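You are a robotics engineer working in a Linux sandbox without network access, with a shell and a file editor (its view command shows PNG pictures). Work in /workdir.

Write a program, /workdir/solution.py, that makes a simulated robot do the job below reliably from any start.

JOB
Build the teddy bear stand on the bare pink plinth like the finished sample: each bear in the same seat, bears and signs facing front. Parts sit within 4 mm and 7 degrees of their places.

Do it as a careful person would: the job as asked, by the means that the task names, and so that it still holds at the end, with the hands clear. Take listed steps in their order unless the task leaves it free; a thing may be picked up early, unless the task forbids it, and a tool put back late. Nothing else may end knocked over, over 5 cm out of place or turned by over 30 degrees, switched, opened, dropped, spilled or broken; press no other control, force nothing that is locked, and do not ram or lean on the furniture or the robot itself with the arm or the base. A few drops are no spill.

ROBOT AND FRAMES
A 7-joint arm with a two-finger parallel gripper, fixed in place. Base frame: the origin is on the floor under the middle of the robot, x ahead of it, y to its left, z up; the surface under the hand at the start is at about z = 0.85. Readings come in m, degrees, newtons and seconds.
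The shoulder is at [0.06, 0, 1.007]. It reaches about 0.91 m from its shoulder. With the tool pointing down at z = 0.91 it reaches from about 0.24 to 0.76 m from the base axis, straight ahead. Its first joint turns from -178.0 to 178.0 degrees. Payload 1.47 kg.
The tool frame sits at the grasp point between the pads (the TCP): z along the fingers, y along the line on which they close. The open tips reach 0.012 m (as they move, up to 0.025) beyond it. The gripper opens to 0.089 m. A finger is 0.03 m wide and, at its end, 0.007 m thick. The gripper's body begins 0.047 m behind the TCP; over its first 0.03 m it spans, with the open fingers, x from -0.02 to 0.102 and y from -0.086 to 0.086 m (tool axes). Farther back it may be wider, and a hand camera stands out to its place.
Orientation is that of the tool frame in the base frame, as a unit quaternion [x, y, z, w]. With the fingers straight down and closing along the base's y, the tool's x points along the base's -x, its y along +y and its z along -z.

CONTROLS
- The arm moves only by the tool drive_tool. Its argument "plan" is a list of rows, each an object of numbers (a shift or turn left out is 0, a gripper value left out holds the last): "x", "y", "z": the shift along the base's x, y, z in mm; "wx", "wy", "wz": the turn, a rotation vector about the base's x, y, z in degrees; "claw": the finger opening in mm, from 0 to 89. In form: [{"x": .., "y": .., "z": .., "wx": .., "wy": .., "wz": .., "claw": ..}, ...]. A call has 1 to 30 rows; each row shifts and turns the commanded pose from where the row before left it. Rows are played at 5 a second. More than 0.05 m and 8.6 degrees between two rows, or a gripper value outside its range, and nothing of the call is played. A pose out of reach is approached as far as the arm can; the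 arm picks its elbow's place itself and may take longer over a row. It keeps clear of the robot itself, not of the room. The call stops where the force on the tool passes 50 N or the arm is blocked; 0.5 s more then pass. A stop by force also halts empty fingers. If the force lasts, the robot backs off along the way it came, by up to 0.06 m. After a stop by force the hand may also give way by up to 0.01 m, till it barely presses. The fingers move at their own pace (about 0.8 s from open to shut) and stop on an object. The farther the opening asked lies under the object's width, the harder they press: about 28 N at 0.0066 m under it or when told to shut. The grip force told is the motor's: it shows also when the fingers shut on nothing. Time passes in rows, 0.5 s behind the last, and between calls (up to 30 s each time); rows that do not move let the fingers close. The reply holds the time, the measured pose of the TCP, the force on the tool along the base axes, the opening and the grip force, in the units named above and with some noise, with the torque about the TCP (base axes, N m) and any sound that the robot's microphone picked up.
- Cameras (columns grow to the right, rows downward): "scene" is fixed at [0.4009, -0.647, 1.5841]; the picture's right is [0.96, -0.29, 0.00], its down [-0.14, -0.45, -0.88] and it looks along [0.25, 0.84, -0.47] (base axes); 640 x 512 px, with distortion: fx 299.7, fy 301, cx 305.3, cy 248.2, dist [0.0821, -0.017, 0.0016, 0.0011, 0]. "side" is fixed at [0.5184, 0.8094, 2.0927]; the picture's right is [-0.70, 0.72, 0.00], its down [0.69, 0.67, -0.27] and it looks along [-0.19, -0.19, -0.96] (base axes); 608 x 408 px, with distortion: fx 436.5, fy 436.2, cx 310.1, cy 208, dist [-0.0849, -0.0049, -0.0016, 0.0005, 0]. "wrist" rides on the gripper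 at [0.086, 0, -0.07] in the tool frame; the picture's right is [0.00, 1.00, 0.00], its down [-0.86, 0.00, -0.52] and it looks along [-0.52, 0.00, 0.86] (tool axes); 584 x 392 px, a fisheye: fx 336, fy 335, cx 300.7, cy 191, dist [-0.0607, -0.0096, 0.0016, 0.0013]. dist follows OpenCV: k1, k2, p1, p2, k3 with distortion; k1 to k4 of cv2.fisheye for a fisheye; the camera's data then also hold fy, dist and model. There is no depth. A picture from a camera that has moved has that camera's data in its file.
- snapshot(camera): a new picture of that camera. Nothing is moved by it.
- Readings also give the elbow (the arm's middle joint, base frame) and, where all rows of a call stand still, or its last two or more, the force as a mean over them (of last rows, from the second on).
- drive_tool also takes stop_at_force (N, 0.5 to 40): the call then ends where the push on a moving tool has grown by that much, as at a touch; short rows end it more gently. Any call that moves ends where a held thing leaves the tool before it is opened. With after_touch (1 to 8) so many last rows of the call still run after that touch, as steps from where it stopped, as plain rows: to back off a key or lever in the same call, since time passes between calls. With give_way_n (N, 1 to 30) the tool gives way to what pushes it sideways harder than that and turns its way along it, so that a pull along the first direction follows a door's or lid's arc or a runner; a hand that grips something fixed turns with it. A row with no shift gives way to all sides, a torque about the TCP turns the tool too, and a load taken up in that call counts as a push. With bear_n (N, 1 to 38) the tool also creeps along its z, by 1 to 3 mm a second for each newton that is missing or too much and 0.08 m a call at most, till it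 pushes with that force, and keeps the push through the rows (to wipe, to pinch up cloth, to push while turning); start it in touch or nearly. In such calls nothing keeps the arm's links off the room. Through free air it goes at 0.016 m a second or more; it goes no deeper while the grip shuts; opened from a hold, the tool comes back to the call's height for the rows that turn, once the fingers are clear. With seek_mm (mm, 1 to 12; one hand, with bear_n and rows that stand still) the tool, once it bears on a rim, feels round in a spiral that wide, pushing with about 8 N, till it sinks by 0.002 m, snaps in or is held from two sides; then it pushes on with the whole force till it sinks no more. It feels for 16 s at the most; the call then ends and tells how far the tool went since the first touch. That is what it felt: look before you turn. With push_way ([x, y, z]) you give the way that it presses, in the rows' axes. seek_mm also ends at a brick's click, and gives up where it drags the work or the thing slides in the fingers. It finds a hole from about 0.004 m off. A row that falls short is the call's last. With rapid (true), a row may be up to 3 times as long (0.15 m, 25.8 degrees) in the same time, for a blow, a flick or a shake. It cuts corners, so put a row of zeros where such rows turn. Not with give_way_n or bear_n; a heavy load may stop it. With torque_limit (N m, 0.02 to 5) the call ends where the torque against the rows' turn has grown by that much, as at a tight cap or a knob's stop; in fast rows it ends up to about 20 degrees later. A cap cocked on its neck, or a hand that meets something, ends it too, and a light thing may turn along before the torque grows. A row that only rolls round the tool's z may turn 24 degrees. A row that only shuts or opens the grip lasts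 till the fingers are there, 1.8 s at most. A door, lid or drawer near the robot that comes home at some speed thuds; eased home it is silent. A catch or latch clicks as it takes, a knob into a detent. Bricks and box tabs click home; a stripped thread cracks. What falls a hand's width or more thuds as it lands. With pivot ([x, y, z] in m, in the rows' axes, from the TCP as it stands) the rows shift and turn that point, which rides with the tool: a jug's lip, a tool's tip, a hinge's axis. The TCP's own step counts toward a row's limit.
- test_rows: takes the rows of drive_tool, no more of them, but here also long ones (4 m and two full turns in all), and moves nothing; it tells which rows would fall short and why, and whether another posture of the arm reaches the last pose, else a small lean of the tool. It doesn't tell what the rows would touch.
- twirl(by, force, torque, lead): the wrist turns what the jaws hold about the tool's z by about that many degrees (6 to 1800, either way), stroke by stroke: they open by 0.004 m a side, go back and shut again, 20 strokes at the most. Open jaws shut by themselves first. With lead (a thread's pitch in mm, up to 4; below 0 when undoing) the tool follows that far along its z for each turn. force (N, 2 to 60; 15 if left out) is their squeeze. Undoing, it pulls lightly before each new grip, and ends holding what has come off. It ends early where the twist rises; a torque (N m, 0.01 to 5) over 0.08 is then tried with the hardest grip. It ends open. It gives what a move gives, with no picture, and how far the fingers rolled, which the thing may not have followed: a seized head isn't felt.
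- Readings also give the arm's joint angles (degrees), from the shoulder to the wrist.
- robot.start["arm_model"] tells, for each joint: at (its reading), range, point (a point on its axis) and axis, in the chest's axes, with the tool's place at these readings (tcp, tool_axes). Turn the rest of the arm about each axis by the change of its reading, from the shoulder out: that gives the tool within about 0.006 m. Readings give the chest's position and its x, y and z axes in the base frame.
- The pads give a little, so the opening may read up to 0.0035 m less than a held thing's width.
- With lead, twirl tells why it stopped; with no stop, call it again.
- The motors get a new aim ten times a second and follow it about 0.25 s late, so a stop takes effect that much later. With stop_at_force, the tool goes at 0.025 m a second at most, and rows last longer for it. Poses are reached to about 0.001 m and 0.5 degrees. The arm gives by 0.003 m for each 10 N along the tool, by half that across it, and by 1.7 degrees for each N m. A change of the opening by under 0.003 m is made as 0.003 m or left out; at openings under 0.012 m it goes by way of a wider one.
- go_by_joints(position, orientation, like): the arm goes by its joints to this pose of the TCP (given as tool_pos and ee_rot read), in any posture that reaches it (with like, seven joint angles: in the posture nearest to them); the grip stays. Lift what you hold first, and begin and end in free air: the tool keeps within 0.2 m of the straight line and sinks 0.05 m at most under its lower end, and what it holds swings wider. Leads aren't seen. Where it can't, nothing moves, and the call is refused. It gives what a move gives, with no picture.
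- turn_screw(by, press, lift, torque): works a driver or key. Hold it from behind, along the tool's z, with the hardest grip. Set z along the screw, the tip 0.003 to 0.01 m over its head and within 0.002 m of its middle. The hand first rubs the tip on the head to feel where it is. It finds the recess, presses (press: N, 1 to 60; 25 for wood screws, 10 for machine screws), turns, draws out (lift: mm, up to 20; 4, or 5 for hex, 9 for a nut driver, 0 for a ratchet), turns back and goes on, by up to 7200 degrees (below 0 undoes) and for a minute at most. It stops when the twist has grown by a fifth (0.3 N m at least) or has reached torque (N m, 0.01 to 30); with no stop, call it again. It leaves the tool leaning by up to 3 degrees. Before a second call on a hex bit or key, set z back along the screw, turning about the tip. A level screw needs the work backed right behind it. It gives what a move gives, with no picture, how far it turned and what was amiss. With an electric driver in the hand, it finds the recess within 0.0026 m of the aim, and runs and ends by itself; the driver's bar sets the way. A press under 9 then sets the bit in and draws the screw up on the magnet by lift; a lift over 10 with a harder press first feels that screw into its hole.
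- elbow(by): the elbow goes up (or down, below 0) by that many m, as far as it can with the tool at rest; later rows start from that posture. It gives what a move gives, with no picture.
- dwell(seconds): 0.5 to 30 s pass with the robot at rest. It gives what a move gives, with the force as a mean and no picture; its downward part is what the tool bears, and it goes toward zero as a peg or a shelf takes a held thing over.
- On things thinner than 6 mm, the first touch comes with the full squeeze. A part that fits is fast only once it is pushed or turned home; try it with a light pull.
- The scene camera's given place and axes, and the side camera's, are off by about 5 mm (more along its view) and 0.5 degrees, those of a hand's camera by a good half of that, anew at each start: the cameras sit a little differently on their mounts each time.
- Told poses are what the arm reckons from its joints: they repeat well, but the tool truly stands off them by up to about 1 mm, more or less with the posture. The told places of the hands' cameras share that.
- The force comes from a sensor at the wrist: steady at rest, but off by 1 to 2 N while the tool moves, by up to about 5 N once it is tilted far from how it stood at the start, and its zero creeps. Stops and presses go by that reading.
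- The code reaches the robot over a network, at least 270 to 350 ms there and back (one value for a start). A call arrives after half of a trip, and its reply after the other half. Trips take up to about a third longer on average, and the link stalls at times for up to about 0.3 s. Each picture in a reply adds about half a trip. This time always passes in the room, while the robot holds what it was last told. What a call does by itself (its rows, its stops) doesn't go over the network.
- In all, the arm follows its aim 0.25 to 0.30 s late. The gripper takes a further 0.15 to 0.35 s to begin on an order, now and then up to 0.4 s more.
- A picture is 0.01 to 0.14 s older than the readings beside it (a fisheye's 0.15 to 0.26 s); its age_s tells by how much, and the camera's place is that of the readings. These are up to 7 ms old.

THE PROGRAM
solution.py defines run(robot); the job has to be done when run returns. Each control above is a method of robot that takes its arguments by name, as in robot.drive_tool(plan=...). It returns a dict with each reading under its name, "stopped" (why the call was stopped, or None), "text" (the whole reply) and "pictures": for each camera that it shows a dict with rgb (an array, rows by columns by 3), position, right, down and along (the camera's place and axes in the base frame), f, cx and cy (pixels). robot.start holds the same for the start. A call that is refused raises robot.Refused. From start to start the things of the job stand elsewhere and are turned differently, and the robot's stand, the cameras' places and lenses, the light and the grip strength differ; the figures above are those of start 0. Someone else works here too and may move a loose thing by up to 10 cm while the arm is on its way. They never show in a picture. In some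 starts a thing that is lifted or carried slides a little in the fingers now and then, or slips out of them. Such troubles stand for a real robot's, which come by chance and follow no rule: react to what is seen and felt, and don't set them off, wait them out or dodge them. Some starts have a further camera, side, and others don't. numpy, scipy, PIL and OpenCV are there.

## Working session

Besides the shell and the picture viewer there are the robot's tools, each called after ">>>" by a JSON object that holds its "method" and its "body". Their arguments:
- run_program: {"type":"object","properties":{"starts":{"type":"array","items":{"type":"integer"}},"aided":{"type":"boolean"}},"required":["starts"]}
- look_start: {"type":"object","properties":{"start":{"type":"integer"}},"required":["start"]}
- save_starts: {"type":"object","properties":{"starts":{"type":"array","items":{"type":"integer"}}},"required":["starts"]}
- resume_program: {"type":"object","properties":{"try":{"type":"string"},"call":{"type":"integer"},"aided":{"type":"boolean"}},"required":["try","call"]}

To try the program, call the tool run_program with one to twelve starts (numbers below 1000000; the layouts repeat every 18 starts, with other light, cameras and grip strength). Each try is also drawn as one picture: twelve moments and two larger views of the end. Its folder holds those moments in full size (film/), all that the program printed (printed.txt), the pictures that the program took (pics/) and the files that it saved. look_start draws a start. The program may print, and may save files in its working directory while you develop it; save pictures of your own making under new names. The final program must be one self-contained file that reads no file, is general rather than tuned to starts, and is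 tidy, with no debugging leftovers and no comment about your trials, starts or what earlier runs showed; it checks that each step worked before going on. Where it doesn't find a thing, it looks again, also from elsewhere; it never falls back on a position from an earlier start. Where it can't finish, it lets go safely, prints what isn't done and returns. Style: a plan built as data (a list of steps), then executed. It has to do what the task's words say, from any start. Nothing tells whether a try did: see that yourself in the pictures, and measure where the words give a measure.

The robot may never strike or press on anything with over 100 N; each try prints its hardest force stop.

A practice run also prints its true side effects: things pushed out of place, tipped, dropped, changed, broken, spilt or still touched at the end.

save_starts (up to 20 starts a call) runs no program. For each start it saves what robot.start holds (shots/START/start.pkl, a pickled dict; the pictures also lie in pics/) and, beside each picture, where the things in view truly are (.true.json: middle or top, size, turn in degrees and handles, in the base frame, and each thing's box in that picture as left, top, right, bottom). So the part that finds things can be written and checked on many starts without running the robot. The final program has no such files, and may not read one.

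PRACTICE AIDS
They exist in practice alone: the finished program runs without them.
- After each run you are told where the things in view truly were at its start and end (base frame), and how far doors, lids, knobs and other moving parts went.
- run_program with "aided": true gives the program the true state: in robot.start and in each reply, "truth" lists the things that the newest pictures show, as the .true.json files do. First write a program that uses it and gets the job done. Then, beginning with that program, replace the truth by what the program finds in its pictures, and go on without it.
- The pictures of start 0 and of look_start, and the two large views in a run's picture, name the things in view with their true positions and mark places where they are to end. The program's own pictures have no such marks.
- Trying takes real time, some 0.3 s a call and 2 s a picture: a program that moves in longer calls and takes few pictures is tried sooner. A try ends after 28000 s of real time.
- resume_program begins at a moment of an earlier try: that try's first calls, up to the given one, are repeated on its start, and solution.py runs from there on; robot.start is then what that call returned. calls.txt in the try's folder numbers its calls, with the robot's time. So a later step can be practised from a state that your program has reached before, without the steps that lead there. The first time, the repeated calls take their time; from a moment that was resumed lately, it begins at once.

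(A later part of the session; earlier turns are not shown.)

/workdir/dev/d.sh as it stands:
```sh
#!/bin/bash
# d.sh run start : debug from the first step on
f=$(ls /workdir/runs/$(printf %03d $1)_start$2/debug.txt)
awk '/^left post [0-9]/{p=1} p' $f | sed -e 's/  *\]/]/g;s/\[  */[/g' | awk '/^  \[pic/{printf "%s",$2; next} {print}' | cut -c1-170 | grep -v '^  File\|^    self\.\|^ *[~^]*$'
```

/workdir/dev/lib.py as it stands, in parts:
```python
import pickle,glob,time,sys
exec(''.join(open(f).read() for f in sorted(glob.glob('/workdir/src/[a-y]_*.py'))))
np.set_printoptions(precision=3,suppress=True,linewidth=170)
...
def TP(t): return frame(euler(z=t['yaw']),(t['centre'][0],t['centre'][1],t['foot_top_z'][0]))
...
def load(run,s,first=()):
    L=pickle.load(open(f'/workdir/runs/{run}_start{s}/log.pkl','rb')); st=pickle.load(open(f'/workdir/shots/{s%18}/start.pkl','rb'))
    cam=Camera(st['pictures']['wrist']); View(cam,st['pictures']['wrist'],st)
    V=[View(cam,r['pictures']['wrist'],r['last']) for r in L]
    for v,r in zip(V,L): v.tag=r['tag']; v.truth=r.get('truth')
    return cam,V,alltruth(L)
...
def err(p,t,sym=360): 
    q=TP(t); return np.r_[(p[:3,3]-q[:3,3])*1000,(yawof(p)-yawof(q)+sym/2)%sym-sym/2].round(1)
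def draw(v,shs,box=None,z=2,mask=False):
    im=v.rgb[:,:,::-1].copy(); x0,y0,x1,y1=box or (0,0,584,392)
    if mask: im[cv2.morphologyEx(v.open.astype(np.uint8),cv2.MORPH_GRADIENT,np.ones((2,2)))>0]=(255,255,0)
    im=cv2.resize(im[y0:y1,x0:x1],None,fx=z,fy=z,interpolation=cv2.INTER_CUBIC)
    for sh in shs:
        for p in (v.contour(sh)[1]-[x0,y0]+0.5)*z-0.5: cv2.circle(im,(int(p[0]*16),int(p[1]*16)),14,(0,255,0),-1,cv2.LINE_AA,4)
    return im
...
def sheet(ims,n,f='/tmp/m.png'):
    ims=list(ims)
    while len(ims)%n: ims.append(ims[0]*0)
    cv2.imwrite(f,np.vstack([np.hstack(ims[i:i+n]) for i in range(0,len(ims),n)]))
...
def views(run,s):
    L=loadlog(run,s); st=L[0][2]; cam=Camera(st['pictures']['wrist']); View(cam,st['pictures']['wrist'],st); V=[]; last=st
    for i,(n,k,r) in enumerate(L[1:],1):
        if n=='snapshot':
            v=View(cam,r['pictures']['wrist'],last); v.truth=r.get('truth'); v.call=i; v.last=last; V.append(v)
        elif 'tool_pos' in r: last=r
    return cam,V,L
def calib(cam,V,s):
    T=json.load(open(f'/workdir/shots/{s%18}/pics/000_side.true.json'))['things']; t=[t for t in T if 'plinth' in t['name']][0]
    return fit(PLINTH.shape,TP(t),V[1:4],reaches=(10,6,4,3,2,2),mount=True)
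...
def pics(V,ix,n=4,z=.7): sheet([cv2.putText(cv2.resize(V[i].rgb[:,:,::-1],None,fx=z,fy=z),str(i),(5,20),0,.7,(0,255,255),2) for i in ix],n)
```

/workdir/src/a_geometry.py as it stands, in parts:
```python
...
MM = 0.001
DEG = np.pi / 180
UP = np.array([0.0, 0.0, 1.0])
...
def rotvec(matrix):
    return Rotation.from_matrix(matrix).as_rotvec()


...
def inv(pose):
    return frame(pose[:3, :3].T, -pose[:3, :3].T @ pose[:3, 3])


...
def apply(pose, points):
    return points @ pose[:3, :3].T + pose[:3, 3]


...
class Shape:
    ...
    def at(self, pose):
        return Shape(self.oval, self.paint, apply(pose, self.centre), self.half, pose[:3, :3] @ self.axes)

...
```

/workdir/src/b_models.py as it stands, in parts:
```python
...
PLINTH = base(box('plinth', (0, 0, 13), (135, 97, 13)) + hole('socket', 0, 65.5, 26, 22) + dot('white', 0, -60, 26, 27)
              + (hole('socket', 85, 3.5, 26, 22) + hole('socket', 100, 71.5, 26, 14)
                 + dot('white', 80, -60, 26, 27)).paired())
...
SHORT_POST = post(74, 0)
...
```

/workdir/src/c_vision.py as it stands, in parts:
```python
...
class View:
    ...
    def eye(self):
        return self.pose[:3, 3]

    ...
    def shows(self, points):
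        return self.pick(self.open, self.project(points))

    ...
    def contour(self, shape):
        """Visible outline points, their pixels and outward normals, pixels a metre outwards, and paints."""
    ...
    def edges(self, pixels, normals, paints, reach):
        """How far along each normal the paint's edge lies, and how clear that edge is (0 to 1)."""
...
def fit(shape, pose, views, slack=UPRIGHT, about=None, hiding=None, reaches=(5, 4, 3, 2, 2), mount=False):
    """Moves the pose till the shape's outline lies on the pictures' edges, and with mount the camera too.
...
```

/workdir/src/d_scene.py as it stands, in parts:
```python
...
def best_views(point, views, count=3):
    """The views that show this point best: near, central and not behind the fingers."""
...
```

View /workdir/start0/pics/000_scene.png

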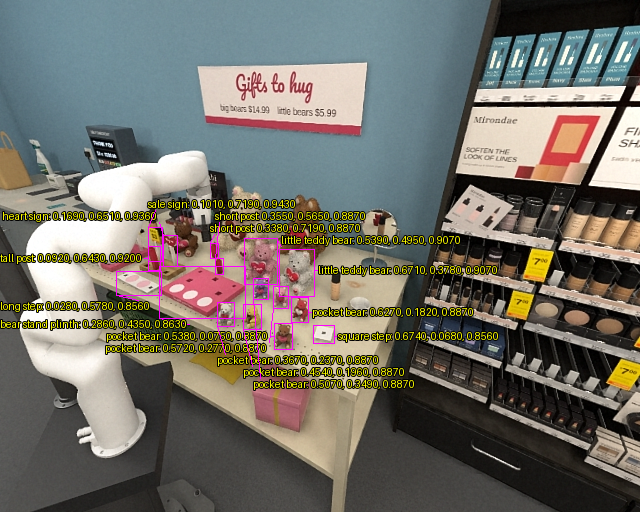

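```bash
cd /workdir && ls runs runs/022_start1 && python - <<'E'
import json
T=json.load(open('shots/0/pics/000_side.true.json'))
for t in T['things']: print({k:v for k,v in t.items() if k!='box'})
E
bash dev/d.sh 22 1 | head -150
```

```text
runs:
002_start7
003_start0
004_start0
005_start0
006_start0
007_start0
007_start1
007_start10
007_start11
007_start2
007_start3
007_start4
007_start5
007_start6
007_start7
007_start8
007_start9
008_start0
009_start6
010_start0
011_start0
012_start0
013_start0
014_start0
015_start0
016_start0
017_start0
018_start0
019_start0
020_start0
021_start0
022_start1
022_start2
022_start3

runs/022_start1:
calls.txt
debug.txt
film
film.png
log.pkl
pics
printed.txt
solution.py
{'name': 'bear stand plinth', 'centre': [0.286, 0.435, 0.863], 'size': [0.27, 0.194, 0.026], 'yaw': -49.0, 'tilt': 0, 'foot_top_z': [0.85, 0.876]}
{'name': 'short post', 'centre': [0.338, 0.719, 0.887], 'size': [0.02, 0.02, 0.074], 'yaw': 58.0, 'tilt': 0, 'foot_top_z': [0.85, 0.924]}
{'name': 'short post', 'centre': [0.355, 0.565, 0.887], 'size': [0.02, 0.02, 0.074], 'yaw': 158.0, 'tilt': 0, 'foot_top_z': [0.85, 0.924]}
{'name': 'tall post', 'centre': [0.092, 0.643, 0.92], 'size': [0.02, 0.02, 0.129], 'yaw': -45.0, 'tilt': 0, 'foot_top_z': [0.856, 0.985]}
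{'name': 'long step', 'centre': [0.028, 0.578, 0.856], 'size': [0.21, 0.058, 0.012], 'yaw': -49.0, 'tilt': 0, 'foot_top_z': [0.85, 0.862]}
{'name': 'square step', 'centre': [0.674, 0.068, 0.856], 'size': [0.058, 0.058, 0.012], 'yaw': 59.0, 'tilt': 0, 'foot_top_z': [0.85, 0.862]}
{'name': 'heart sign', 'centre': [0.169, 0.651, 0.936], 'size': [0.07, 0.012, 0.161], 'yaw': -45.0, 'tilt': 0, 'foot_top_z': [0.856, 1.017]}
{'name': 'sale sign', 'centre': [0.101, 0.719, 0.943], 'size': [0.054, 0.012, 0.174], 'yaw': -45.0, 'tilt': 0, 'foot_top_z': [0.856, 1.03]}
{'name': 'pocket bear', 'centre': [0.538, 0.075, 0.887], 'size': [0.056, 0.056, 0.073], 'yaw': -31.0, 'tilt': 0, 'foot_top_z': [0.85, 0.923]}
{'name': 'pocket bear', 'centre': [0.572, 0.277, 0.887], 'size': [0.056, 0.056, 0.073], 'yaw': -25.0, 'tilt': 0, 'foot_top_z': [0.85, 0.923]}
{'name': 'pocket bear', 'centre': [0.367, 0.237, 0.887], 'size': [0.056, 0.056, 0.073], 'yaw': -29.0, 'tilt': 0, 'foot_top_z': [0.85, 0.923]}
{'name': 'pocket bear', 'centre': [0.627, 0.182, 0.887], 'size': [0.056, 0.056, 0.073], 'yaw': -53.0, 'tilt': 0, 'foot_top_z': [0.85, 0.923]}
{'name': 'pocket bear', 'centre': [0.454, 0.196, 0.887], 'size': [0.056, 0.056, 0.073], 'yaw': -79.0, 'tilt': 0, 'foot_top_z': [0.85, 0.923]}
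{'name': 'pocket bear', 'centre': [0.507, 0.349, 0.887], 'size': [0.056, 0.056, 0.073], 'yaw': -26.0, 'tilt': 0, 'foot_top_z': [0.85, 0.923]}
{'name': 'little teddy bear', 'centre': [0.539, 0.495, 0.907], 'corners': [[0.591, 0.518, 0.864], [0.548, 0.551, 0.864], [0.458, 0.478, 0.864], [0.546, 0.412, 0.864]], 'top_z': 1.011}
{'name': 'little teddy bear', 'centre': [0.671, 0.378, 0.907], 'corners': [[0.707, 0.429, 0.864], [0.592, 0.404, 0.862], [0.642, 0.3, 0.864], [0.726, 0.363, 0.878]], 'top_z': 1.002}
left post 62.7
    grip 0.04 [0.012 0.012] lean 8 w 0.02 roll [-34, -25]
    route 0.018 1.13 0.01
15    check left post 0.5 0.79 moved 1.7 mm 1.8 deg TRUE off [-1.7 -0.3  0.] yaw 0.1 tilt 0
16    check left post 0.71 0.93 moved 0.7 mm 0.3 deg TRUE off [-1.   0.1 -0.1] yaw -0.2 tilt 0
    grip 0.0201 0.02 27.7 [-0.3, -0.1, 0.3]
    route 0.066 0.967 0.01
17    held 0.85 [0.8 -0.   0.1] [0.1  1.9 -0.] TRUE off [-0.9 -0.8  0.4] yaw -0.0 tilt 0
    plinth 0.8 [-0.2 -0.2  0.8] 0.06
18    held 0.79 [0.9 -0.1  0.2] [-0.  2. -0.] TRUE off [-1.4 -1.1 -0.2] yaw 0.0 tilt 2
    plinth 0.8 [-0.   0.3  0.1] 0.03
  [call 61 stopped: stopped in row 10: the force on the tool chan]
    seated -1.0 [0.4, 0.8, 1.1] [0. 0. 0.]
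19    check left post 0.62 0.8 moved 0.2 mm 0.0 deg TRUE off [-0.2  0.3  1.4] yaw 0.1 tilt 0
right post 102.2
    grip 0.05 [0.012 0.012] lean 8 w 0.02 roll [20, -5]
    route 0.025 1.13 0.01
    route 0.0 1.129 0.01
20    check right post 0.5 0.72 moved 1.0 mm 0.1 deg TRUE off [-0.6 -0.5  0.1] yaw -0.1 tilt 0
21    check right post 0.66 0.91 moved 0.3 mm 0.2 deg TRUE off [-0.4 -0.2  0.] yaw 0.2 tilt 0
    grip 0.0201 0.02 28.4 [-0.2, 0.1, 0.0]
    route 0.025 0.967 0.01
22    held 0.89 [1.1 -0.1  0.1] [0.   2.1 -0.] TRUE off [-1.  -0.5 -0.3] yaw 0.3 tilt 0
    plinth 0.86 [-0.1  0.1 -0.4] 0.13
23    held 0.84 [1.2 -0.2  0.1] [-0.2  2.   0.] TRUE off [-1.4 -1.1  0.2] yaw -0.2 tilt 2
    plinth 0.84 [-0.2 -0.   0.] 0.03
    seated -1.3 [-1.0, -0.7, 3.7] [0. 0. 0.]
24    check right post 0.58 0.79 moved 0.1 mm 0.5 deg TRUE off [-0.4 -0.6  1.2] yaw -0.4 tilt 0
long step 134.5
    grip 0.17 [0.012 0.012] lean 8 w 0.058 roll [60, 74]
    route 0.025 1.13 0.01
    route 0.0 1.13 0.01
25    check long step 0.61 0.9 moved 1.2 mm 0.1 deg TRUE off [0.7 -0.2  0.4] yaw -0.4 tilt 0
26    check long step 0.46 0.84 moved 0.4 mm 0.0 deg TRUE off [0.6 -0.3  0.8] yaw -0.3 tilt 0
    grip 0.0581 0.058 27.7 [-0.2, -0.4, 0.1]
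    route 0.075 0.977 0.01
27    held 0.87 [-0.1 -0.1  0.5] [-0.  -0.1  0.1] TRUE off [0.3 -0.7  0.3] yaw 0.1 tilt 0
    plinth 0.89 [0.8 0.3 0.1] 0.04
28    held 0.87 [-0.1 -0.1  0.5] [-0.  -0.1  0.1] TRUE off [0.7 -0.4  0.5] yaw 0.1 tilt 0
    plinth 0.91 [-0.   0.1  0.3] 0.06
    seated -0.7 [-0.4, -0.8, 3.4] [0. 0. 0.]
29    check long step 0.53 0.92 moved 0.8 mm 0.0 deg TRUE off [0.2 -0.3  1.5] yaw 0.1 tilt 0
yellow bear 168.4
    grip 0.22 [0.012 0.012] lean 8 w 0.0423 roll [-82, -18]
    route 0.0 1.13 0.01
    route 0.0 1.13 0.01
30    check yellow bear 0.72 0.88 moved 1.5 mm 0.2 deg TRUE off [0.1  0.7 -0.3] yaw -0.1 tilt 0
31    check yellow bear 0.77 0.86 moved 0.6 mm 0.0 deg TRUE off [-0.4  0.5  0.1] yaw -0.1 tilt 0
    grip 0.0432 0.0423 27.8 [-0.4, 0.4, 2.3]
    route 0.1 1.039 0.0069
32    held 0.57 [-0.8 -0.2  0.1] [-0.2  0.4 -0.1] TRUE off [-0.4  0.2  0.3] yaw -0.1 tilt 0
    plinth 0.88 [-0.4 -0.3 -0.2] 0.08
33    held 0.52 [-0.8 -0.2  0.1] [-0.1  0.5 -0.3] TRUE off [0.7 0.2 0.3] yaw -0.2 tilt 0
    plinth 0.88 [0.4 0.1 0.1] 0.03
  [call 118 stopped: stopped in row 4: the force on the tool chang]
    seated -0.6 [-0.7, -0.1, 0.5] [0. 0. 0.]
34    check yellow bear 0.69 0.82 moved 0.2 mm 0.5 deg TRUE off [0.6 0.7 1.] yaw -0.5 tilt 0
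red bear 204.5
    grip 0.08 [0.012 0.012] lean 8 w 0.0423 roll [-48, -27]
    route 0.0 1.13 0.01
    route 0.0 1.13 0.01
35    check red bear 0.58 0.71 moved 0.8 mm 0.1 deg TRUE off [0.5  0.4 -0.3] yaw 0.0 tilt 0
36    check red bear 0.72 0.74 moved 0.5 mm 0.4 deg TRUE off [0.1 0.4 0.1] yaw 0.4 tilt 0
    grip 0.0432 0.0423 27.8 [0.0, -0.2, 0.0]
    route 0.1 1.039 0.0069
37    held 0.62 [0.3 -0.2  0.] [0.6  0.5 -0.2] TRUE off [-0.2  0.8 -0.2] yaw 0.1 tilt 1
    plinth 0.83 [-0.5  0.1  0.] 0.05
38    held 0.5 [0.3 -0.4  0.] [-0.2  1.  -0.6] TRUE off [0.2 0.3 0.1] yaw -0.3 tilt 1
    plinth 0.87 [0.3 -0.   0.1] 0.02
39    held 0.5 [0.3 -0.2  0.] [0.5  1.1 -0.2] TRUE off [-0.3  0.3  0.2] yaw 1.0 tilt 1
    plinth 0.87 [-0.3 -0.1 -0.2] 0.0
  [call 139 stopped: stopped in row 4: the force on the tool chang]
    seated -1.0 [0.0, 0.1, 0.4] [0. 0. 0.]
40    check red bear 0.65 0.75 moved 0.5 mm 0.0 deg TRUE off [0.2 0.9 0.9] yaw 0.1 tilt 0
purple bear 239.5
    grip 0.02 [0.012 0.012] lean 8 w 0.0423 roll [4, -7]
    route 0.0 1.13 0.01
    route 0.0 1.13 0.01
41    check purple bear 0.8 0.87 moved 0.4 mm 0.0 deg TRUE off [0.2  0.3 -0.2] yaw 0.2 tilt 0
42    check purple bear 0.71 0.92 moved 0.5 mm 0.1 deg TRUE off [-0.1  0.1  0.2] yaw 0.1 tilt 0
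    grip 0.0432 0.0423 27.7 [-0.5, -0.2, 0.1]
    route 0.1 1.039 0.0068
43    held 0.69 [0.8 -0.   0.1] [-0.2  1.1 -0.2] TRUE off [0.2 -0.2 -0.4] yaw -0.0 tilt 1
    plinth 0.83 [0.  -0.1 -0.3] 0.02
44    held 0.58 [0.9 0.  0.1] [-0.2  1.5 -0.1] TRUE off [-0.1  0.1 -0.5] yaw -0.0 tilt 1
    plinth 0.87 [-0.  -0.2 -0.1] 0.0
45    held 0.54 [0.8 0.2 0.1] [0.1 1.3 0.1] TRUE off [-0.2  0.4 -0.5] yaw 0.2 tilt 2
    plinth 0.87 [-0.1  0.2 -0.1] 0.0
  [call 160 stopped: stopped in row 4: the force on the tool chang]
    seated -0.5 [-0.2, 0.0, 0.4] [0. 0. 0.]
46    check purple bear 0.67 0.91 moved 0.2 mm 0.4 deg TRUE off [-0.1  0.9  0.8] yaw -0.4 tilt 0
pink bear 273.6
    grip 1.04 [0.011 0.012] lean 0 w 0.0372 roll [9, 70]
    route 0.0 1.13 0.01
    route 0.024 1.131 0.01
47    check pink bear 0.53 0.79 moved 0.7 mm 1.8 deg TRUE off [-0.4 -0.4 -0.5] yaw -0.6 tilt 0
48    check pink bear 0.38 0.73 moved 0.5 mm 0.1 deg TRUE off [-0.6 -0.6 -0.1] yaw -0.5 tilt 0
    grip 0.0363 0.0372 28.1 [-0.3, 0.2, 0.0]
    route 0.124 1.039 0.01
49    held 0.74 [0.6 -0.7  0.2] [-0.   1.3 -0.4] TRUE off [1.9 0.1 0.3] yaw -0.4 tilt 1
    plinth 0.81 [0.5 0.3 0.1] 0.0
50    held 0.8 [0.8 -0.7  0.2] [0.1  1.7 -0.3] TRUE off [1.7  0.4 -0.2] yaw -0.6 tilt 2
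    plinth 0.8 [-0.   0.2 -0.] 0.0
  [call 179 stopped: stopped in row 4: the force on the tool chang]
    seated -0.2 [-0.4, -0.3, 0.7] [0. 0. 0.]
51    check pink bear 0.64 0.76 moved 1.4 mm 0.0 deg TRUE off [0.9 0.5 0.5] yaw -0.4 tilt 0
white bear 305.8
    grip 0.62 [0.012 0.012] lean 8 w 0.0423 roll [150, -11]
    route 0.0 1.13 0.01
    route 0.0 1.13 0.01
52    check white bear 0.8 0.85 moved 1.3 mm 1.2 deg TRUE off [0.5  0.7 -0.5] yaw -0.2 tilt 0
53    check white bear 0.71 0.87 moved 0.5 mm 0.7 deg TRUE off [0.9  0.7 -0.2] yaw 0.5 tilt 0
    grip 0.0432 0.0423 28.0 [-0.2, 0.0, 0.1]
    route 0.1 1.039 0.01
54    held 0.85 [-0.4 -0.2  0.1] [0.6 0.9 0.] TRUE off [0.3 -0.1 -0.3] yaw 1.2 tilt 1
    plinth 0.91 [-0.4 -0.1  0.1] 0.0
55    held 0.86 [-0.2 -0.1  0.1] [0.3  1.  -0.1] TRUE off [-0.6  0.  -0.3] yaw 1.1 tilt 1
    plinth 0.9 [0.3 -0.5 -0.2] 0.0
  [call 198 stopped: stopped in row 4: the force on the tool chang]
    seated -1.4 [-0.5, -0.3, 0.9] [0. 0. 0.]
56    check white bear 0.42 0.82 moved 1.4 mm 0.0 deg TRUE off [0.5 1.2 1.] yaw -0.1 tilt 0
tall post 339.6
    route 0.0 1.13 0.01
575859606162636465    refused [-0.244  0.535  1.167] [120.   5.   0.  90.   0.  55.  -0.] [102.7, -45.1, 1.6, 142.3, 2.0, 35.9, -1.3]
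TROUBLE the arm fell short
666768697071727374    refused [-0.244  0.535  1.167] [120.   5.   0.  90.   0.  55.  -0.] [102.8, -45.0, 1.4, 142.2, 2.7, 36.0, -2.0]
TROUBLE the arm fell short
square step 430.1
    grip 0.31 [0.012 0.012] lean 24 w 0.058 roll [62, -14]
    route 0.0 1.131 0.01
75    check square step 0.83 1.0 moved 0.3 mm 0.3 deg TRUE off [0.2 -0.9  0.3] yaw -0.1 tilt 0
76    check square step 0.76 0.87 moved 0.4 mm 0.1 deg TRUE off [-0.2 -1.1  0.5] yaw -0.2 tilt 0
    grip 0.0581 0.058 27.5 [-0.4, -0.5, 0.1]
    route 0.173 1.054 0.01
77    held 0.69 [2.7  0.1 -0.3] [-0.   3.   0.1] TRUE off [-1.8 -1.8 -0.5] yaw -0.5 tilt 1
    plinth 0.68 [-2.3  0.2 -0.1] 0.0
78    held 0.71 [2.7  0.1 -0.4] [-0.1  3.2  0.1] TRUE off [-1.7 -1.8 -0.3] yaw -0.5 tilt 1
    plinth 0.33 [0.1 0.1 0.] 0.0
    seated -3.0 [-0.4, 0.3, -0.2] [0. 0. 0.]
79    check square step 0.21 0.5 moved 9.6 mm 0.0 deg TRUE off [6.4   4.9 104.4] yaw 0.6 tilt 0
sale sign 463.8
    route 0.0 1.13 0.01
808182838485868788    refused [-0.247  0.533  1.167] [120.   5.   0.  90.   0.  55.  -0.] [103.0, -45.2, 1.4, 142.4, 2.6, 35.7, -2.0]
TROUBLE the arm fell short
899091929394959697    refused [-0.247  0.533  1.167] [120.   5.   0.  90.   0.  55.  -0.] [103.3, -45.1, 1.2, 142.3, 2.1, 35.9, -1.5]
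TROUBLE the arm fell short
heart sign 555.6
9899100101102103104105106    refused [-0.247  0.533  1.167] [120.   5.   0.  90.   0.  55.  -0.] [103.4, -45.1, 1.2, 142.3, 2.2, 35.9, -1.7]
TROUBLE the arm fell short
107108109110111112113114115    refused [-0.247  0.533  1.167] [120.   5.   0.  90.   0.  55.  -0.] [103.0, -45.2, 1.4, 142.5, 2.5, 35.6, -1.9]
```

```bash
cd /workdir && cat > /tmp/a.py <<'E'
exec(open('dev/lib.py').read())
cam,V,L=views(22,1)
pics(V,range(0,16),4,0.68)
E
python /tmp/a.py; head -80 runs/022_start1/debug.txt | cut -c1-150; cat runs/022_start1/printed.txt
```

```text
  [pic 0 call 4]
    plinth [0.297 0.446 0.876] 0.76 0.85
  [pic 1 call 7]
  [pic 2 call 10]
  [pic 3 call 13]
plinth [0.30256145 0.41497169 0.85057299] 0.90038425 [0.10386944 2.07437846 1.55620623]
  [pic 4 call 16]
  [pic 5 call 19]
  [pic 6 call 22]
  [pic 7 call 25]
  [pic 8 call 28]
  [pic 9 call 31]
  [pic 10 call 34]
  [pic 11 call 37]
  [pic 12 call 40]
  [pic 13 call 43]
  [pic 14 call 46]
sample ['yellow bear', 'red bear', 'purple bear', 'pink bear', 'white bear', 'brown bear'] ['sale sign', 'heart sign'] 0.7746548337854477 0.5002058571
    holder [0.146 0.65  0.874] 0.53 0.68
    left post [0.37  0.562 0.887] 0.63 0.91
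    right post [0.574 0.198 0.887] 0.48 0.35
    right post [0.342 0.65  0.887] 0.55 0.8
    long step [0.865 0.15  0.862] 0.03 0
    long step [0.671 0.265 0.862] -0.0 0
    long step [0.079 0.556 0.862] 0.65 0.86
    tall post [0.562 0.202 0.92 ] 0.18 0.24
    tall post [0.634 0.354 0.92 ] 0.07 0
    tall post [0.73  0.606 0.92 ] 0.02 0
    tall post [0.102 1.09  0.92 ] -0.05 0
    tall post [0.198 0.99  0.92 ] -0.08 0
    tall post [-0.166  1.09   0.92 ] -0.0 0
    square step [0.862 0.152 0.862] 0.38 0.25
    square step [0.668 0.253 0.862] 0.59 0.67
    sale sign [ 1.05  -0.058  0.996] 0.38 0.33
    sale sign [0.438 0.21  0.996] 0.09 0.25
    heart sign [0.67  0.598 0.996] 0.07 0
    heart sign [-0.166  1.006  0.996] 0.27 0.29
    heart sign [0.754 0.594 0.996] -0.02 0
    heart sign [0.618 0.194 0.996] 0.14 0.1
    heart sign [0.49  0.254 0.996] 0.16 0.11
    heart sign [0.726 0.598 0.996] 0.02 0
    heart sign [0.75  0.546 0.996] 0.04 0
    heart sign [0.538 0.134 0.996] 0.09 0.1
    red bear [0.57  0.198 0.89 ] 0.44 0.63
    red bear [0.234 1.014 0.89 ] 0.01 0
    red bear [0.646 0.366 0.89 ] 0.12 0.16
    red bear [0.894 0.638 0.89 ] -0.0 0
    red bear [0.542 0.382 0.89 ] -0.08 0
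    yellow bear [0.498 0.122 0.89 ] 0.5 0.56
    yellow bear [0.666 0.926 0.89 ] 0.01 0
    yellow bear [0.47 0.75 0.89] -0.06 0
    yellow bear [0.19  0.578 0.89 ] -0.06 0
    yellow bear [0.798 0.554 0.89 ] 0.01 0
    yellow bear [0.926 0.686 0.89 ] 0.06 0
    yellow bear [0.686 0.634 0.89 ] 0.01 0
    yellow bear [0.722 0.894 0.89 ] -0.03 0
    purple bear [0.482 0.318 0.89 ] 0.57 0.68
    pink bear [0.562 0.358 0.89 ] 0.55 0.55
    white bear [0.846 0.15  0.89 ] 0.37 0.27
    white bear [0.418 0.238 0.89 ] 0.39 0.47
    white bear [ 0.098 -0.182  0.89 ] 0.35 0.41
    white bear [0.106 0.546 0.89 ] 0.24 0.19
    white bear [-0.046  0.622  0.89 ] 0.24 0.14
    white bear [0.61  0.394 0.89 ] 0.17 0.23
    white bear [0.238 1.09  0.89 ] 0.07 0
    white bear [0.718 0.362 0.89 ] 0.16 0.29
    white bear [0.646 0.314 0.89 ] 0.2 0.25
    brown bear [0.626 0.114 0.89 ] 0.6 0.7
left post 62.7
    grip 0.04 [0.012 0.012] lean 8 w 0.02 roll [-34, -25]
    route 0.018 1.13 0.01
  [pic 15 call 50]
    check left post 0.5 0.79 moved 1.7 mm 1.8 deg TRUE off [-1.7 -0.3  0. ] yaw 0.1 tilt 0
  [pic 16 call 53]
    check left post 0.71 0.93 moved 0.7 mm 0.3 deg TRUE off [-1.   0.1 -0.1] yaw -0.2 tilt 0
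    grip 0.0201 0.02 27.7 [-0.3, -0.1, 0.3]
    route 0.066 0.967 0.01
  [pic 17 call 58]
    held 0.85 [ 0.8 -0.   0.1] [ 0.1  1.9 -0. ] TRUE off [-0.9 -0.8  0.4] yaw -0.0 tilt 0
    plinth 0.8 [-0.2 -0.2  0.8] 0.06
cpu 26 pics 121 None
```

View /tmp/m.png

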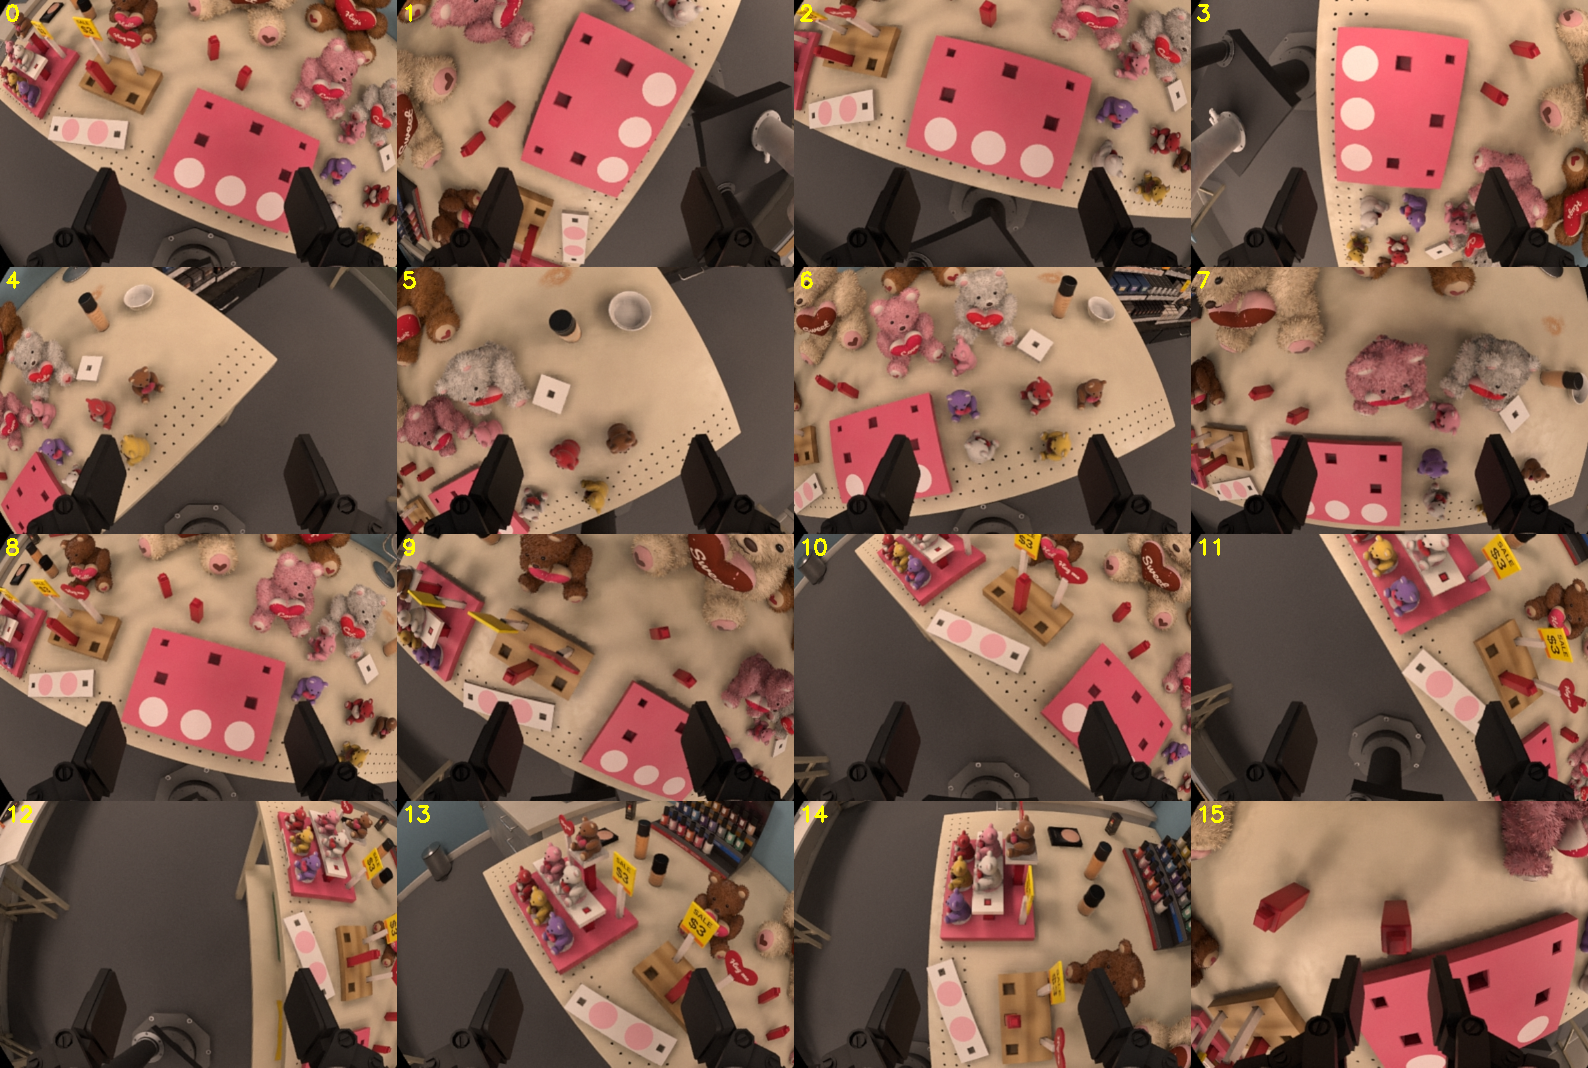

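```bash
cd /workdir && cat > /tmp/a.py <<'E'
exec(open('dev/lib.py').read())
def near(v,name):
    ts=[t for t in v.truth if t['name']==name]; return min(ts,key=lambda t:np.linalg.norm(np.array(t['centre'])-v.tool[:3,3]))
for s in (1,2,3):
    cam,V,L=views(22,s)
    P,o=calib(cam,V,s); m0=cam.mount.copy()
    six=lambda m:np.r_[m[:3,3]/MM,rotvec(m[:3,:3])/DEG]
    print(s,'plinth only',six(cam.mount),o)
    # views of the first post
    k=[i for i,v in enumerate(V) if v.tool[2,3]<1.0][0]
    for j in (k,):
        t=near(V[j],'short post'); vs=best_views(np.array(t['centre']),V[:k],3)+[V[j],V[j+1]]
        for rep in range(1):
            cam.mount=m0.copy()
            p,o=fit(SHORT_POST.shape,TP(t),vs,mount=True,reaches=(6,4,3,2,2,2))
            print('  post',six(cam.mount),o,err(p,t,90))
            m1=cam.mount.copy()
            print('  plinth after',fit(PLINTH.shape,P,V[1:4])[1])
        for m in (m0,m1):
            cam.mount=m
            for v in (V[j],V[j+1]):
                p,o=fit(SHORT_POST.shape,TP(t),[v],np.array([5*MM,5*MM,.3*MM,3*DEG,3*DEG,5*DEG]),reaches=(8,6,4,3,2,2))
                print('     tilt',(p[:3,2]@v.tool[:3,:2])/DEG,round(o,2),err(p,t,90))
    v=V[k+1]; cam.mount=m0
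    cv2.imwrite(f'/tmp/p{s}.png',draw(v,[SHORT_POST.shape.at(fit(SHORT_POST.shape,TP(t),[v])[0])],(200,140,400,380),3))
sheet([cv2.imread(f'/tmp/p{s}.png') for s in (1,2,3)],3)
E
python /tmp/a.py
```

```text
1 plinth only [0.1   1.913 2.091 0.247 0.008 0.023] 0.9018211
  post [ 0.153  0.143  2.16  -0.046 -0.013 -0.04 ] 0.86237574 [-0.5  0.4 -0.  -0.7]
  plinth after 0.89885044
     tilt [7.282 0.2  ] 0.85 [-0.9  0.2 -0.1 -0. ]
     tilt [ 6.24  -0.186] 0.96 [-0.5  0.3 -0.1 -0.3]
     tilt [7.656 0.243] 0.85 [-0.3  0.6 -0.1  0. ]
     tilt [ 6.657 -0.145] 0.95 [ 0.3  0.8 -0.1 -0.2]
2 plinth only [0.557 1.69  2.551 0.108 0.062 0.038] 0.88965046
  post [ 0.745 -0.104  2.177 -0.212  0.014  0.191] 0.77236676 [-0.3  0.6 -0.1 -0.5]
  plinth after 0.8826165
     tilt [ 7.121 -0.246] 0.64 [-0.3  0.1 -0.1  0.3]
     tilt [6.113 0.012] 0.85 [-0.4  0.1 -0.1  0. ]
     tilt [ 7.433 -0.262] 0.64 [-0.2  0.8 -0.1  0.1]
     tilt [ 6.406 -0.001] 0.85 [-0.4  1.1 -0.1 -0.1]
3 plinth only [ 4.016  1.13   2.616  0.159 -0.025  0.404] 0.8584978
  post [ 5.339 -0.417  2.114 -0.152  0.08   0.539] 0.8653171 [ 0.9 -0.7 -0.  -0.1]
  plinth after 0.56077546
     tilt [ 7.059 -0.144] 0.85 [-0.5  0.  -0.1  0.6]
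     tilt [ 6.524 -0.068] 0.96 [-0.4  0.1 -0.1  0.4]
     tilt [ 7.307 -0.275] 0.85 [ 1.2 -0.5 -0.1  0.4]
     tilt [ 6.703 -0.165] 0.96 [ 1.3 -0.1 -0.1  0.1]
```

View /tmp/m.png

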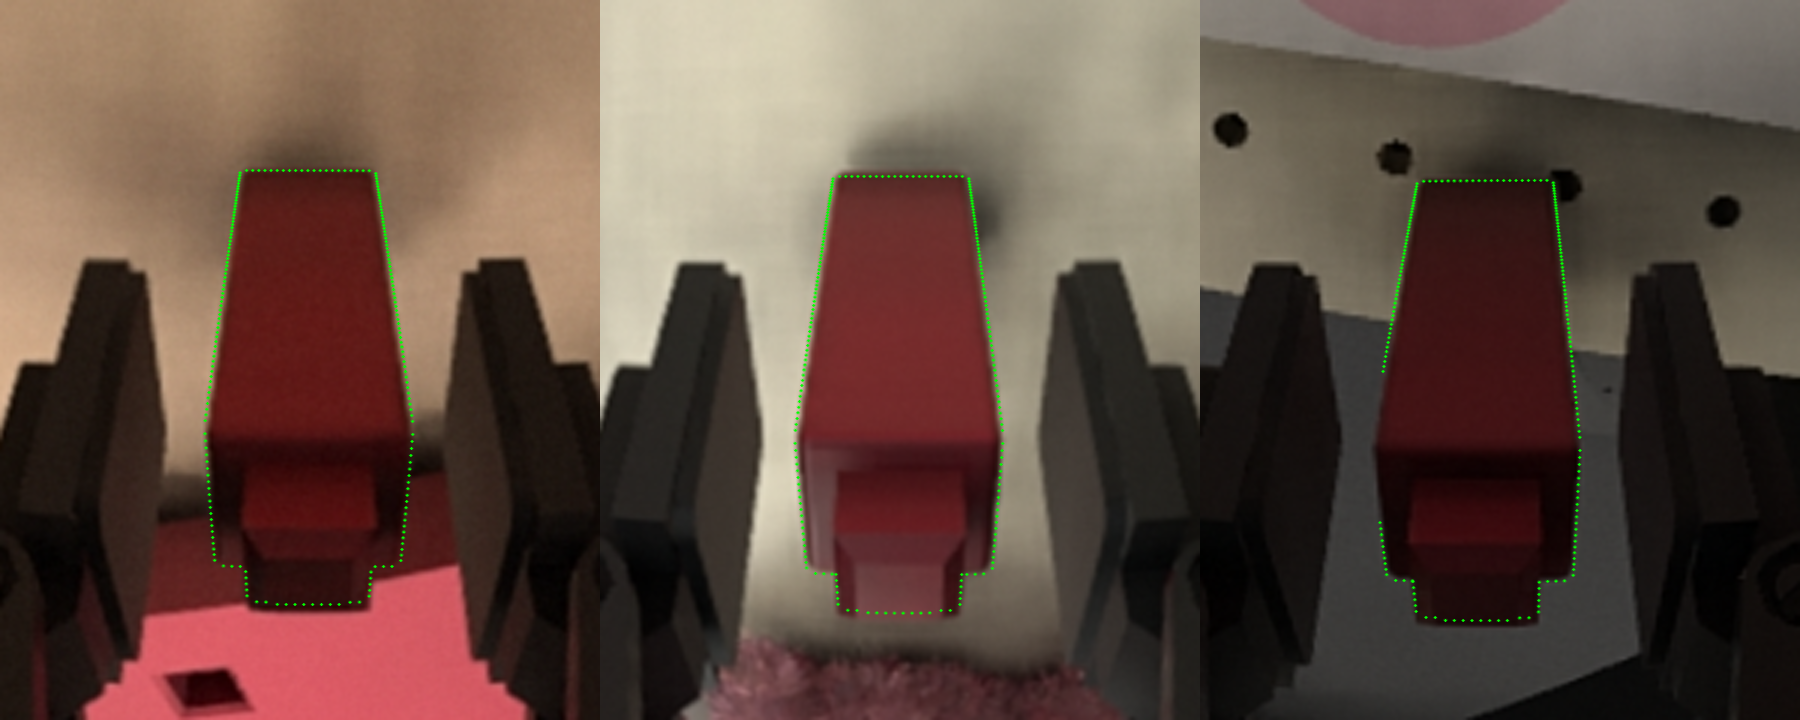

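```bash
cd /workdir && cat > /tmp/a.py <<'E'
import sys,glob
src=open('dev/lib.py').read().replace("for f in sorted(glob.glob('/workdir/src/[a-y]_*.py'))))","for f in sorted(glob.glob('/workdir/src/[a-y]_*.py'))).replace('tones ** 2.2','tones ** GAM'))")
exec(src)
def near(v,name):
    ts=[t for t in v.truth if t['name']==name]; return min(ts,key=lambda t:np.linalg.norm(np.array(t['centre'])-v.tool[:3,3]))
six=lambda m:np.r_[m[:3,3]/MM,rotvec(m[:3,:3])/DEG]
for run,s in ((14,0),(22,1),(22,2),(22,3)):
  cam,V,L=views(run,s)
  for GAM in (2.2,1.0):
    cam.mount=np.eye(4)
    P,o=calib(cam,V,s); m0=cam.mount.copy()
    print(s,GAM,'plinth only',six(cam.mount).round(2),round(o,2),'z',round(P[2,3],4))
    j=[i for i,v in enumerate(V) if v.tool[2,3]<1.0][0]
    t=near(V[j],'short post')
    for v in (V[j],V[j+1]):
        p,o=fit(SHORT_POST.shape,TP(t),[v],np.array([5*MM,5*MM,.3*MM,3*DEG,3*DEG,5*DEG]),reaches=(8,6,4,3,2,2))
        pts,px,n,g,pa=v.contour(SHORT_POST.shape.at(p)); m,c=v.edges(px,n,pa,2)
        side=np.abs(n[:,0])>.8
        print('     tilt',((p[:3,2]-UP)@v.tool[:3,:2]/DEG).round(1),round(o,2),err(p,t,90),'side miss',np.median(m[side&(c>.5)]).round(2))
cam,V,T=None,None,None
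for s in range(12):
    cam,V,T=load('007',s); t=[t for t in T if 'plinth' in t['name']][0]
    vs=best_views(np.array(t['centre']),V,4); out=[]
    for GAM in (2.2,1.0):
        cam.mount=np.eye(4); P,o=fit(PLINTH.shape,TP(t),vs,reaches=(10,6,4,3,2,2),mount=True); out+=[cam.mount[:3,3].round(4)*1000,round(o,2),round(P[2,3],4)]
    print(s,*out)
E
python /tmp/a.py
```

```text
0 2.2 plinth only [ 0.47  2.03 -3.73 -0.03  0.14  0.06] 0.89 z 0.8499
     tilt [ 3.1 -0.2] 0.95 [-2.9 -4.1 -0.1  0.1] side miss -0.1
     tilt [1.3 0.1] 0.57 [-2.2 -2.7 -0.1  0.2] side miss -0.24
0 1.0 plinth only [ 0.58  1.94 -3.43 -0.05  0.13  0.04] 0.9 z 0.8499
     tilt [ 3.2 -0.4] 0.93 [-2.8 -4.4 -0.1  0.1] side miss -0.49
     tilt [1.9 0.1] 0.59 [-2.5 -3.3 -0.1  0.2] side miss -0.63
1 2.2 plinth only [0.1  1.91 2.09 0.25 0.01 0.02] 0.9 z 0.85
     tilt [-0.9  0.1] 0.85 [-0.9  0.2 -0.1 -0. ] side miss -0.29
     tilt [-1.6 -0. ] 0.96 [-0.5  0.3 -0.1 -0.3] side miss -0.22
1 1.0 plinth only [ 0.39  1.9   2.39  0.25 -0.03 -0.01] 0.91 z 0.85
     tilt [-0.8  0.2] 0.83 [-1.1  0.  -0.1  0.2] side miss -0.59
     tilt [-1.5  0.1] 0.95 [-0.7  0.1 -0.3 -0.3] side miss -0.64
2 2.2 plinth only [0.56 1.69 2.55 0.11 0.06 0.04] 0.89 z 0.8498
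     tilt [-0.7  0. ] 0.64 [-0.3  0.1 -0.1  0.3] side miss -0.36
     tilt [-1.7  0.2] 0.85 [-0.4  0.1 -0.1  0. ] side miss -0.29
2 1.0 plinth only [0.39 1.62 2.88 0.1  0.09 0.05] 0.89 z 0.8498
     tilt [-0.4 -0.4] 0.62 [-0.  -0.1 -0.1  0.7] side miss -0.6
     tilt [-1.9  0.2] 0.82 [-0.6 -0.1 -0.2 -0.3] side miss -0.6
3 2.2 plinth only [ 4.02  1.13  2.62  0.16 -0.03  0.4 ] 0.86 z 0.85
     tilt [-0.9 -0. ] 0.85 [-0.5  0.  -0.1  0.6] side miss -0.33
     tilt [-1.5  0.1] 0.96 [-0.4  0.1 -0.1  0.4] side miss -0.38
3 1.0 plinth only [3.5  1.25 2.82 0.19 0.06 0.4 ] 0.87 z 0.85
     tilt [-0.6 -0.3] 0.85 [-0.7 -0.2 -0.2  0.8] side miss -0.6
     tilt [-1.3 -0.2] 0.93 [-0.6 -0.1 -0.2  1.1] side miss -0.66
0 [ 0.6  2.7 -3.7] 0.89 0.8499 [ 0.7  2.6 -3.4] 0.89 0.8498
1 [-0.   2.   2.3] 0.9 0.85 [0.2 2.  2.5] 0.9 0.85
2 [0.6 2.3 2.5] 0.88 0.8499 [0.5 2.1 2.8] 0.88 0.8499
3 [3.9 1.5 2.6] 0.86 0.85 [3.9 1.6 2.9] 0.87 0.85
4 [ 1.7 -0.3 -0.6] 0.88 0.85 [ 1.7 -0.5 -0.4] 0.89 0.85
5 [1.2 0.2 1. ] 0.87 0.8501 [1.3 0.2 1. ] 0.86 0.8501
6 [-2.   0.1 -1.8] 0.84 0.8499 [-1.8  0.3 -1.6] 0.83 0.8499
7 [-1.1  0.1 -2.7] 0.85 0.85 [-1.3  0.1 -2.4] 0.87 0.85
8 [ 0.3  2.9 -1.4] 0.87 0.8497 [ 0.1  3.  -1.2] 0.87 0.8498
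9 [-2.3  1.2  4.5] 0.89 0.8501 [-2.3  1.   4.6] 0.89 0.8501
10 [-1.5  3.2 -0.8] 0.91 0.8499 [-1.5  3.1 -0.6] 0.9 0.8499
11 [ 0.1 -1.2  3.7] 0.88 0.8502 [ 0.  -1.1  3.9] 0.88 0.8502
```

```bash
cd /workdir && cat > /tmp/a.py <<'E'
exec(open('dev/lib.py').read())
def near(v,name):
    ts=[t for t in v.truth if t['name']==name]; return min(ts,key=lambda t:np.linalg.norm(np.array(t['centre'])-v.tool[:3,3]))
ims=[]
for run,s in ((22,1),(22,2),(22,3)):
    cam,V,L=views(run,s)
    P,o=calib(cam,V,s)
    j=[i for i,v in enumerate(V) if v.tool[2,3]<1.0][0]
    t=near(V[j],'short post')
    for v in (V[j],V[j+1]):
        p,o=fit(SHORT_POST.shape,TP(t),[v])
        pts,px,n,g,pa=v.contour(SHORT_POST.shape.at(p)); m,c=v.edges(px,n,pa,5); z=apply(inv(p),pts)[:,2]/MM
        mm=m/np.linalg.norm(g,axis=1)/MM
        hor=np.abs(n[:,1])>.8
        print(s,[(zz,np.median(mm[hor&(np.abs(z-zz)<.3)]).round(2)) for zz in sorted(set(z[hor].round(1)))],err(p,t,90))
    v=V[j+1]; im=v.rgb[280:360,260:345,::-1].astype(float); im=np.clip(im*255/np.percentile(im,80),0,255)**.8*255**.2; ims.append(cv2.resize(im.astype(np.uint8),None,fx=6,fy=6,interpolation=cv2.INTER_CUBIC))
sheet(ims,3)
E
python /tmp/a.py
```

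```text
1 [(np.float64(2.3), np.float64(0.78)), (np.float64(63.0), np.float64(-0.73)), (np.float64(71.8), np.float64(0.16))] [-1.5 -0.2 -0.  -0.1]
1 [(np.float64(2.3), np.float64(0.26)), (np.float64(63.0), np.float64(0.77)), (np.float64(71.8), np.float64(1.14)), (np.float64(74.0), np.float64(0.95))] [-0.9  0.2 -0.1 -0.2]
2 [(np.float64(2.3), np.float64(0.81)), (np.float64(63.0), np.float64(-0.68)), (np.float64(71.8), np.float64(0.08))] [-0.3 -0.6 -0.   0.4]
2 [(np.float64(2.3), np.float64(0.72)), (np.float64(63.0), np.float64(-0.2)), (np.float64(71.8), np.float64(0.79)), (np.float64(74.0), np.float64(0.74))] [-0.2 -0.7 -0.1  0.4]
3 [(np.float64(2.3), np.float64(0.92)), (np.float64(63.0), np.float64(-0.67)), (np.float64(71.8), np.float64(0.07))] [-1.  -0.7 -0.1  0.5]
3 [(np.float64(2.3), np.float64(0.29)), (np.float64(63.0), np.float64(-0.13)), (np.float64(71.8), np.float64(0.94)), (np.float64(74.0), np.float64(0.69))] [-0.6 -0.3 -0.1  0.8]
```

View /tmp/m.png

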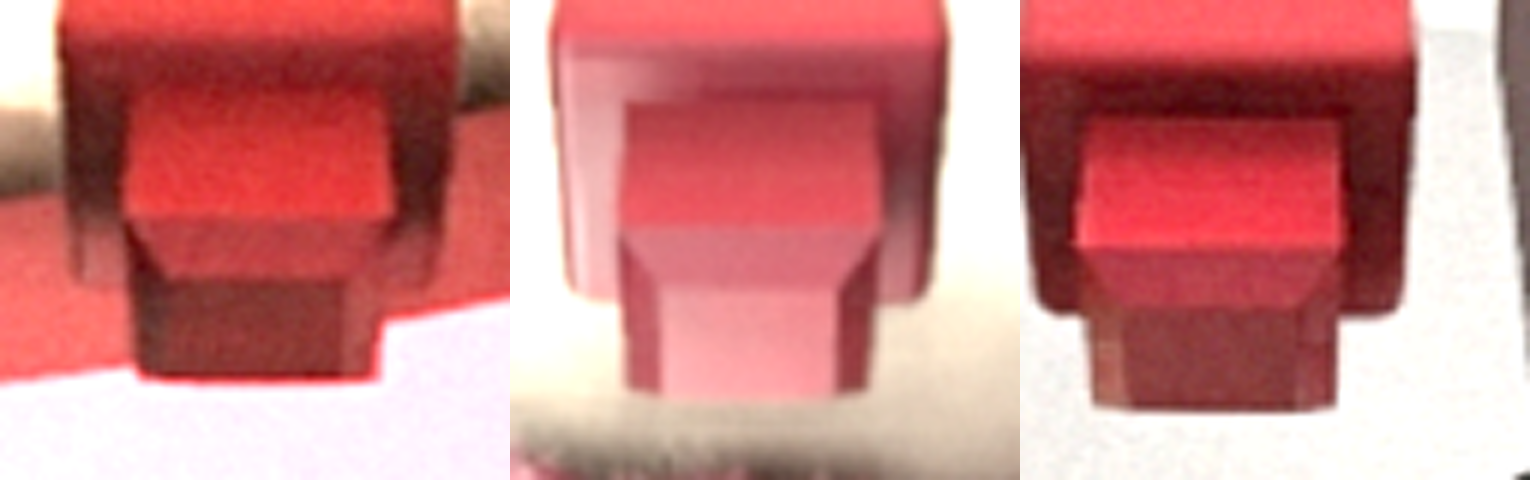

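```bash
cd /workdir && cat > /tmp/a.py <<'E'
exec(open('dev/lib.py').read())
for run,s in ((22,1),(22,2),(22,3),(17,0),(18,0)):
    cam,V,L=views(run,s)
    best={}
    for i,v in enumerate(V):
        for t in v.truth or []:
            if t.get('tilt',0)>15:
                c=np.array(t['centre']); d=np.linalg.norm(c-v.eye)
                if v.shows(c) and c[2]>.8: best.setdefault((t['name'],tuple((c*50).round()),t['tilt']//10),[]).append((round(d,2),i,t['tilt'],t['centre']))
    for k,b in best.items(): print(run,s,k[0],len(b),sorted(b)[0],[x[1] for x in sorted(b)[:5]])
E
python /tmp/a.py
```

```text
22 2 short post 1 (np.float64(0.12), 21, 24, [0.483, 0.083, 0.938]) [21]
22 2 tall post 29 (np.float64(0.12), 65, 114, [0.509, 0.18, 0.907]) [65, 64, 22, 23, 24]
22 2 heart sign 29 (np.float64(0.2), 22, 90, [0.583, 0.154, 0.884]) [22, 23, 24, 25, 26]
22 2 sale sign 93 (np.float64(0.26), 22, 90, [0.625, 0.182, 0.856]) [22, 23, 24, 25, 26]
22 2 short post 16 (np.float64(0.12), 22, 24, [0.484, 0.085, 0.927]) [22, 23, 24, 25, 26]
22 2 short post 43 (np.float64(0.18), 65, 90, [0.485, 0.051, 0.886]) [65, 64, 86, 87, 97]
22 2 post holder 8 (np.float64(0.38), 43, 122, [0.544, 0.229, 0.933]) [43, 44, 55, 56, 42]
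22 2 tall post 44 (np.float64(0.16), 70, 90, [0.517, 0.185, 0.886]) [70, 69, 87, 86, 71]
22 2 heart sign 47 (np.float64(0.22), 87, 89, [0.586, 0.152, 0.884]) [87, 86, 92, 91, 88]
22 2 post holder 23 (np.float64(0.25), 92, 166, [0.603, 0.297, 0.883]) [92, 91, 124, 93, 123]
22 2 pocket bear 20 (np.float64(0.23), 96, 78, [0.437, 0.211, 0.915]) [96, 97, 93, 98, 174]
22 2 pocket bear 15 (np.float64(0.23), 98, 80, [0.459, 0.115, 0.908]) [98, 125, 174, 103, 114]
22 2 square step 24 (np.float64(0.26), 125, 24, [0.547, 0.169, 0.894]) [125, 173, 172, 174, 130]
22 2 sale sign 1 (np.float64(0.32), 174, 92, [0.63, 0.182, 0.858]) [174]
22 3 pocket bear 55 (np.float64(0.31), 111, 97, [0.567, 0.317, 0.872]) [111, 169, 115, 126, 137]
22 3 pocket bear 7 (np.float64(0.4), 175, 100, [0.55, 0.568, 0.872]) [175, 173, 174, 176, 177]
```

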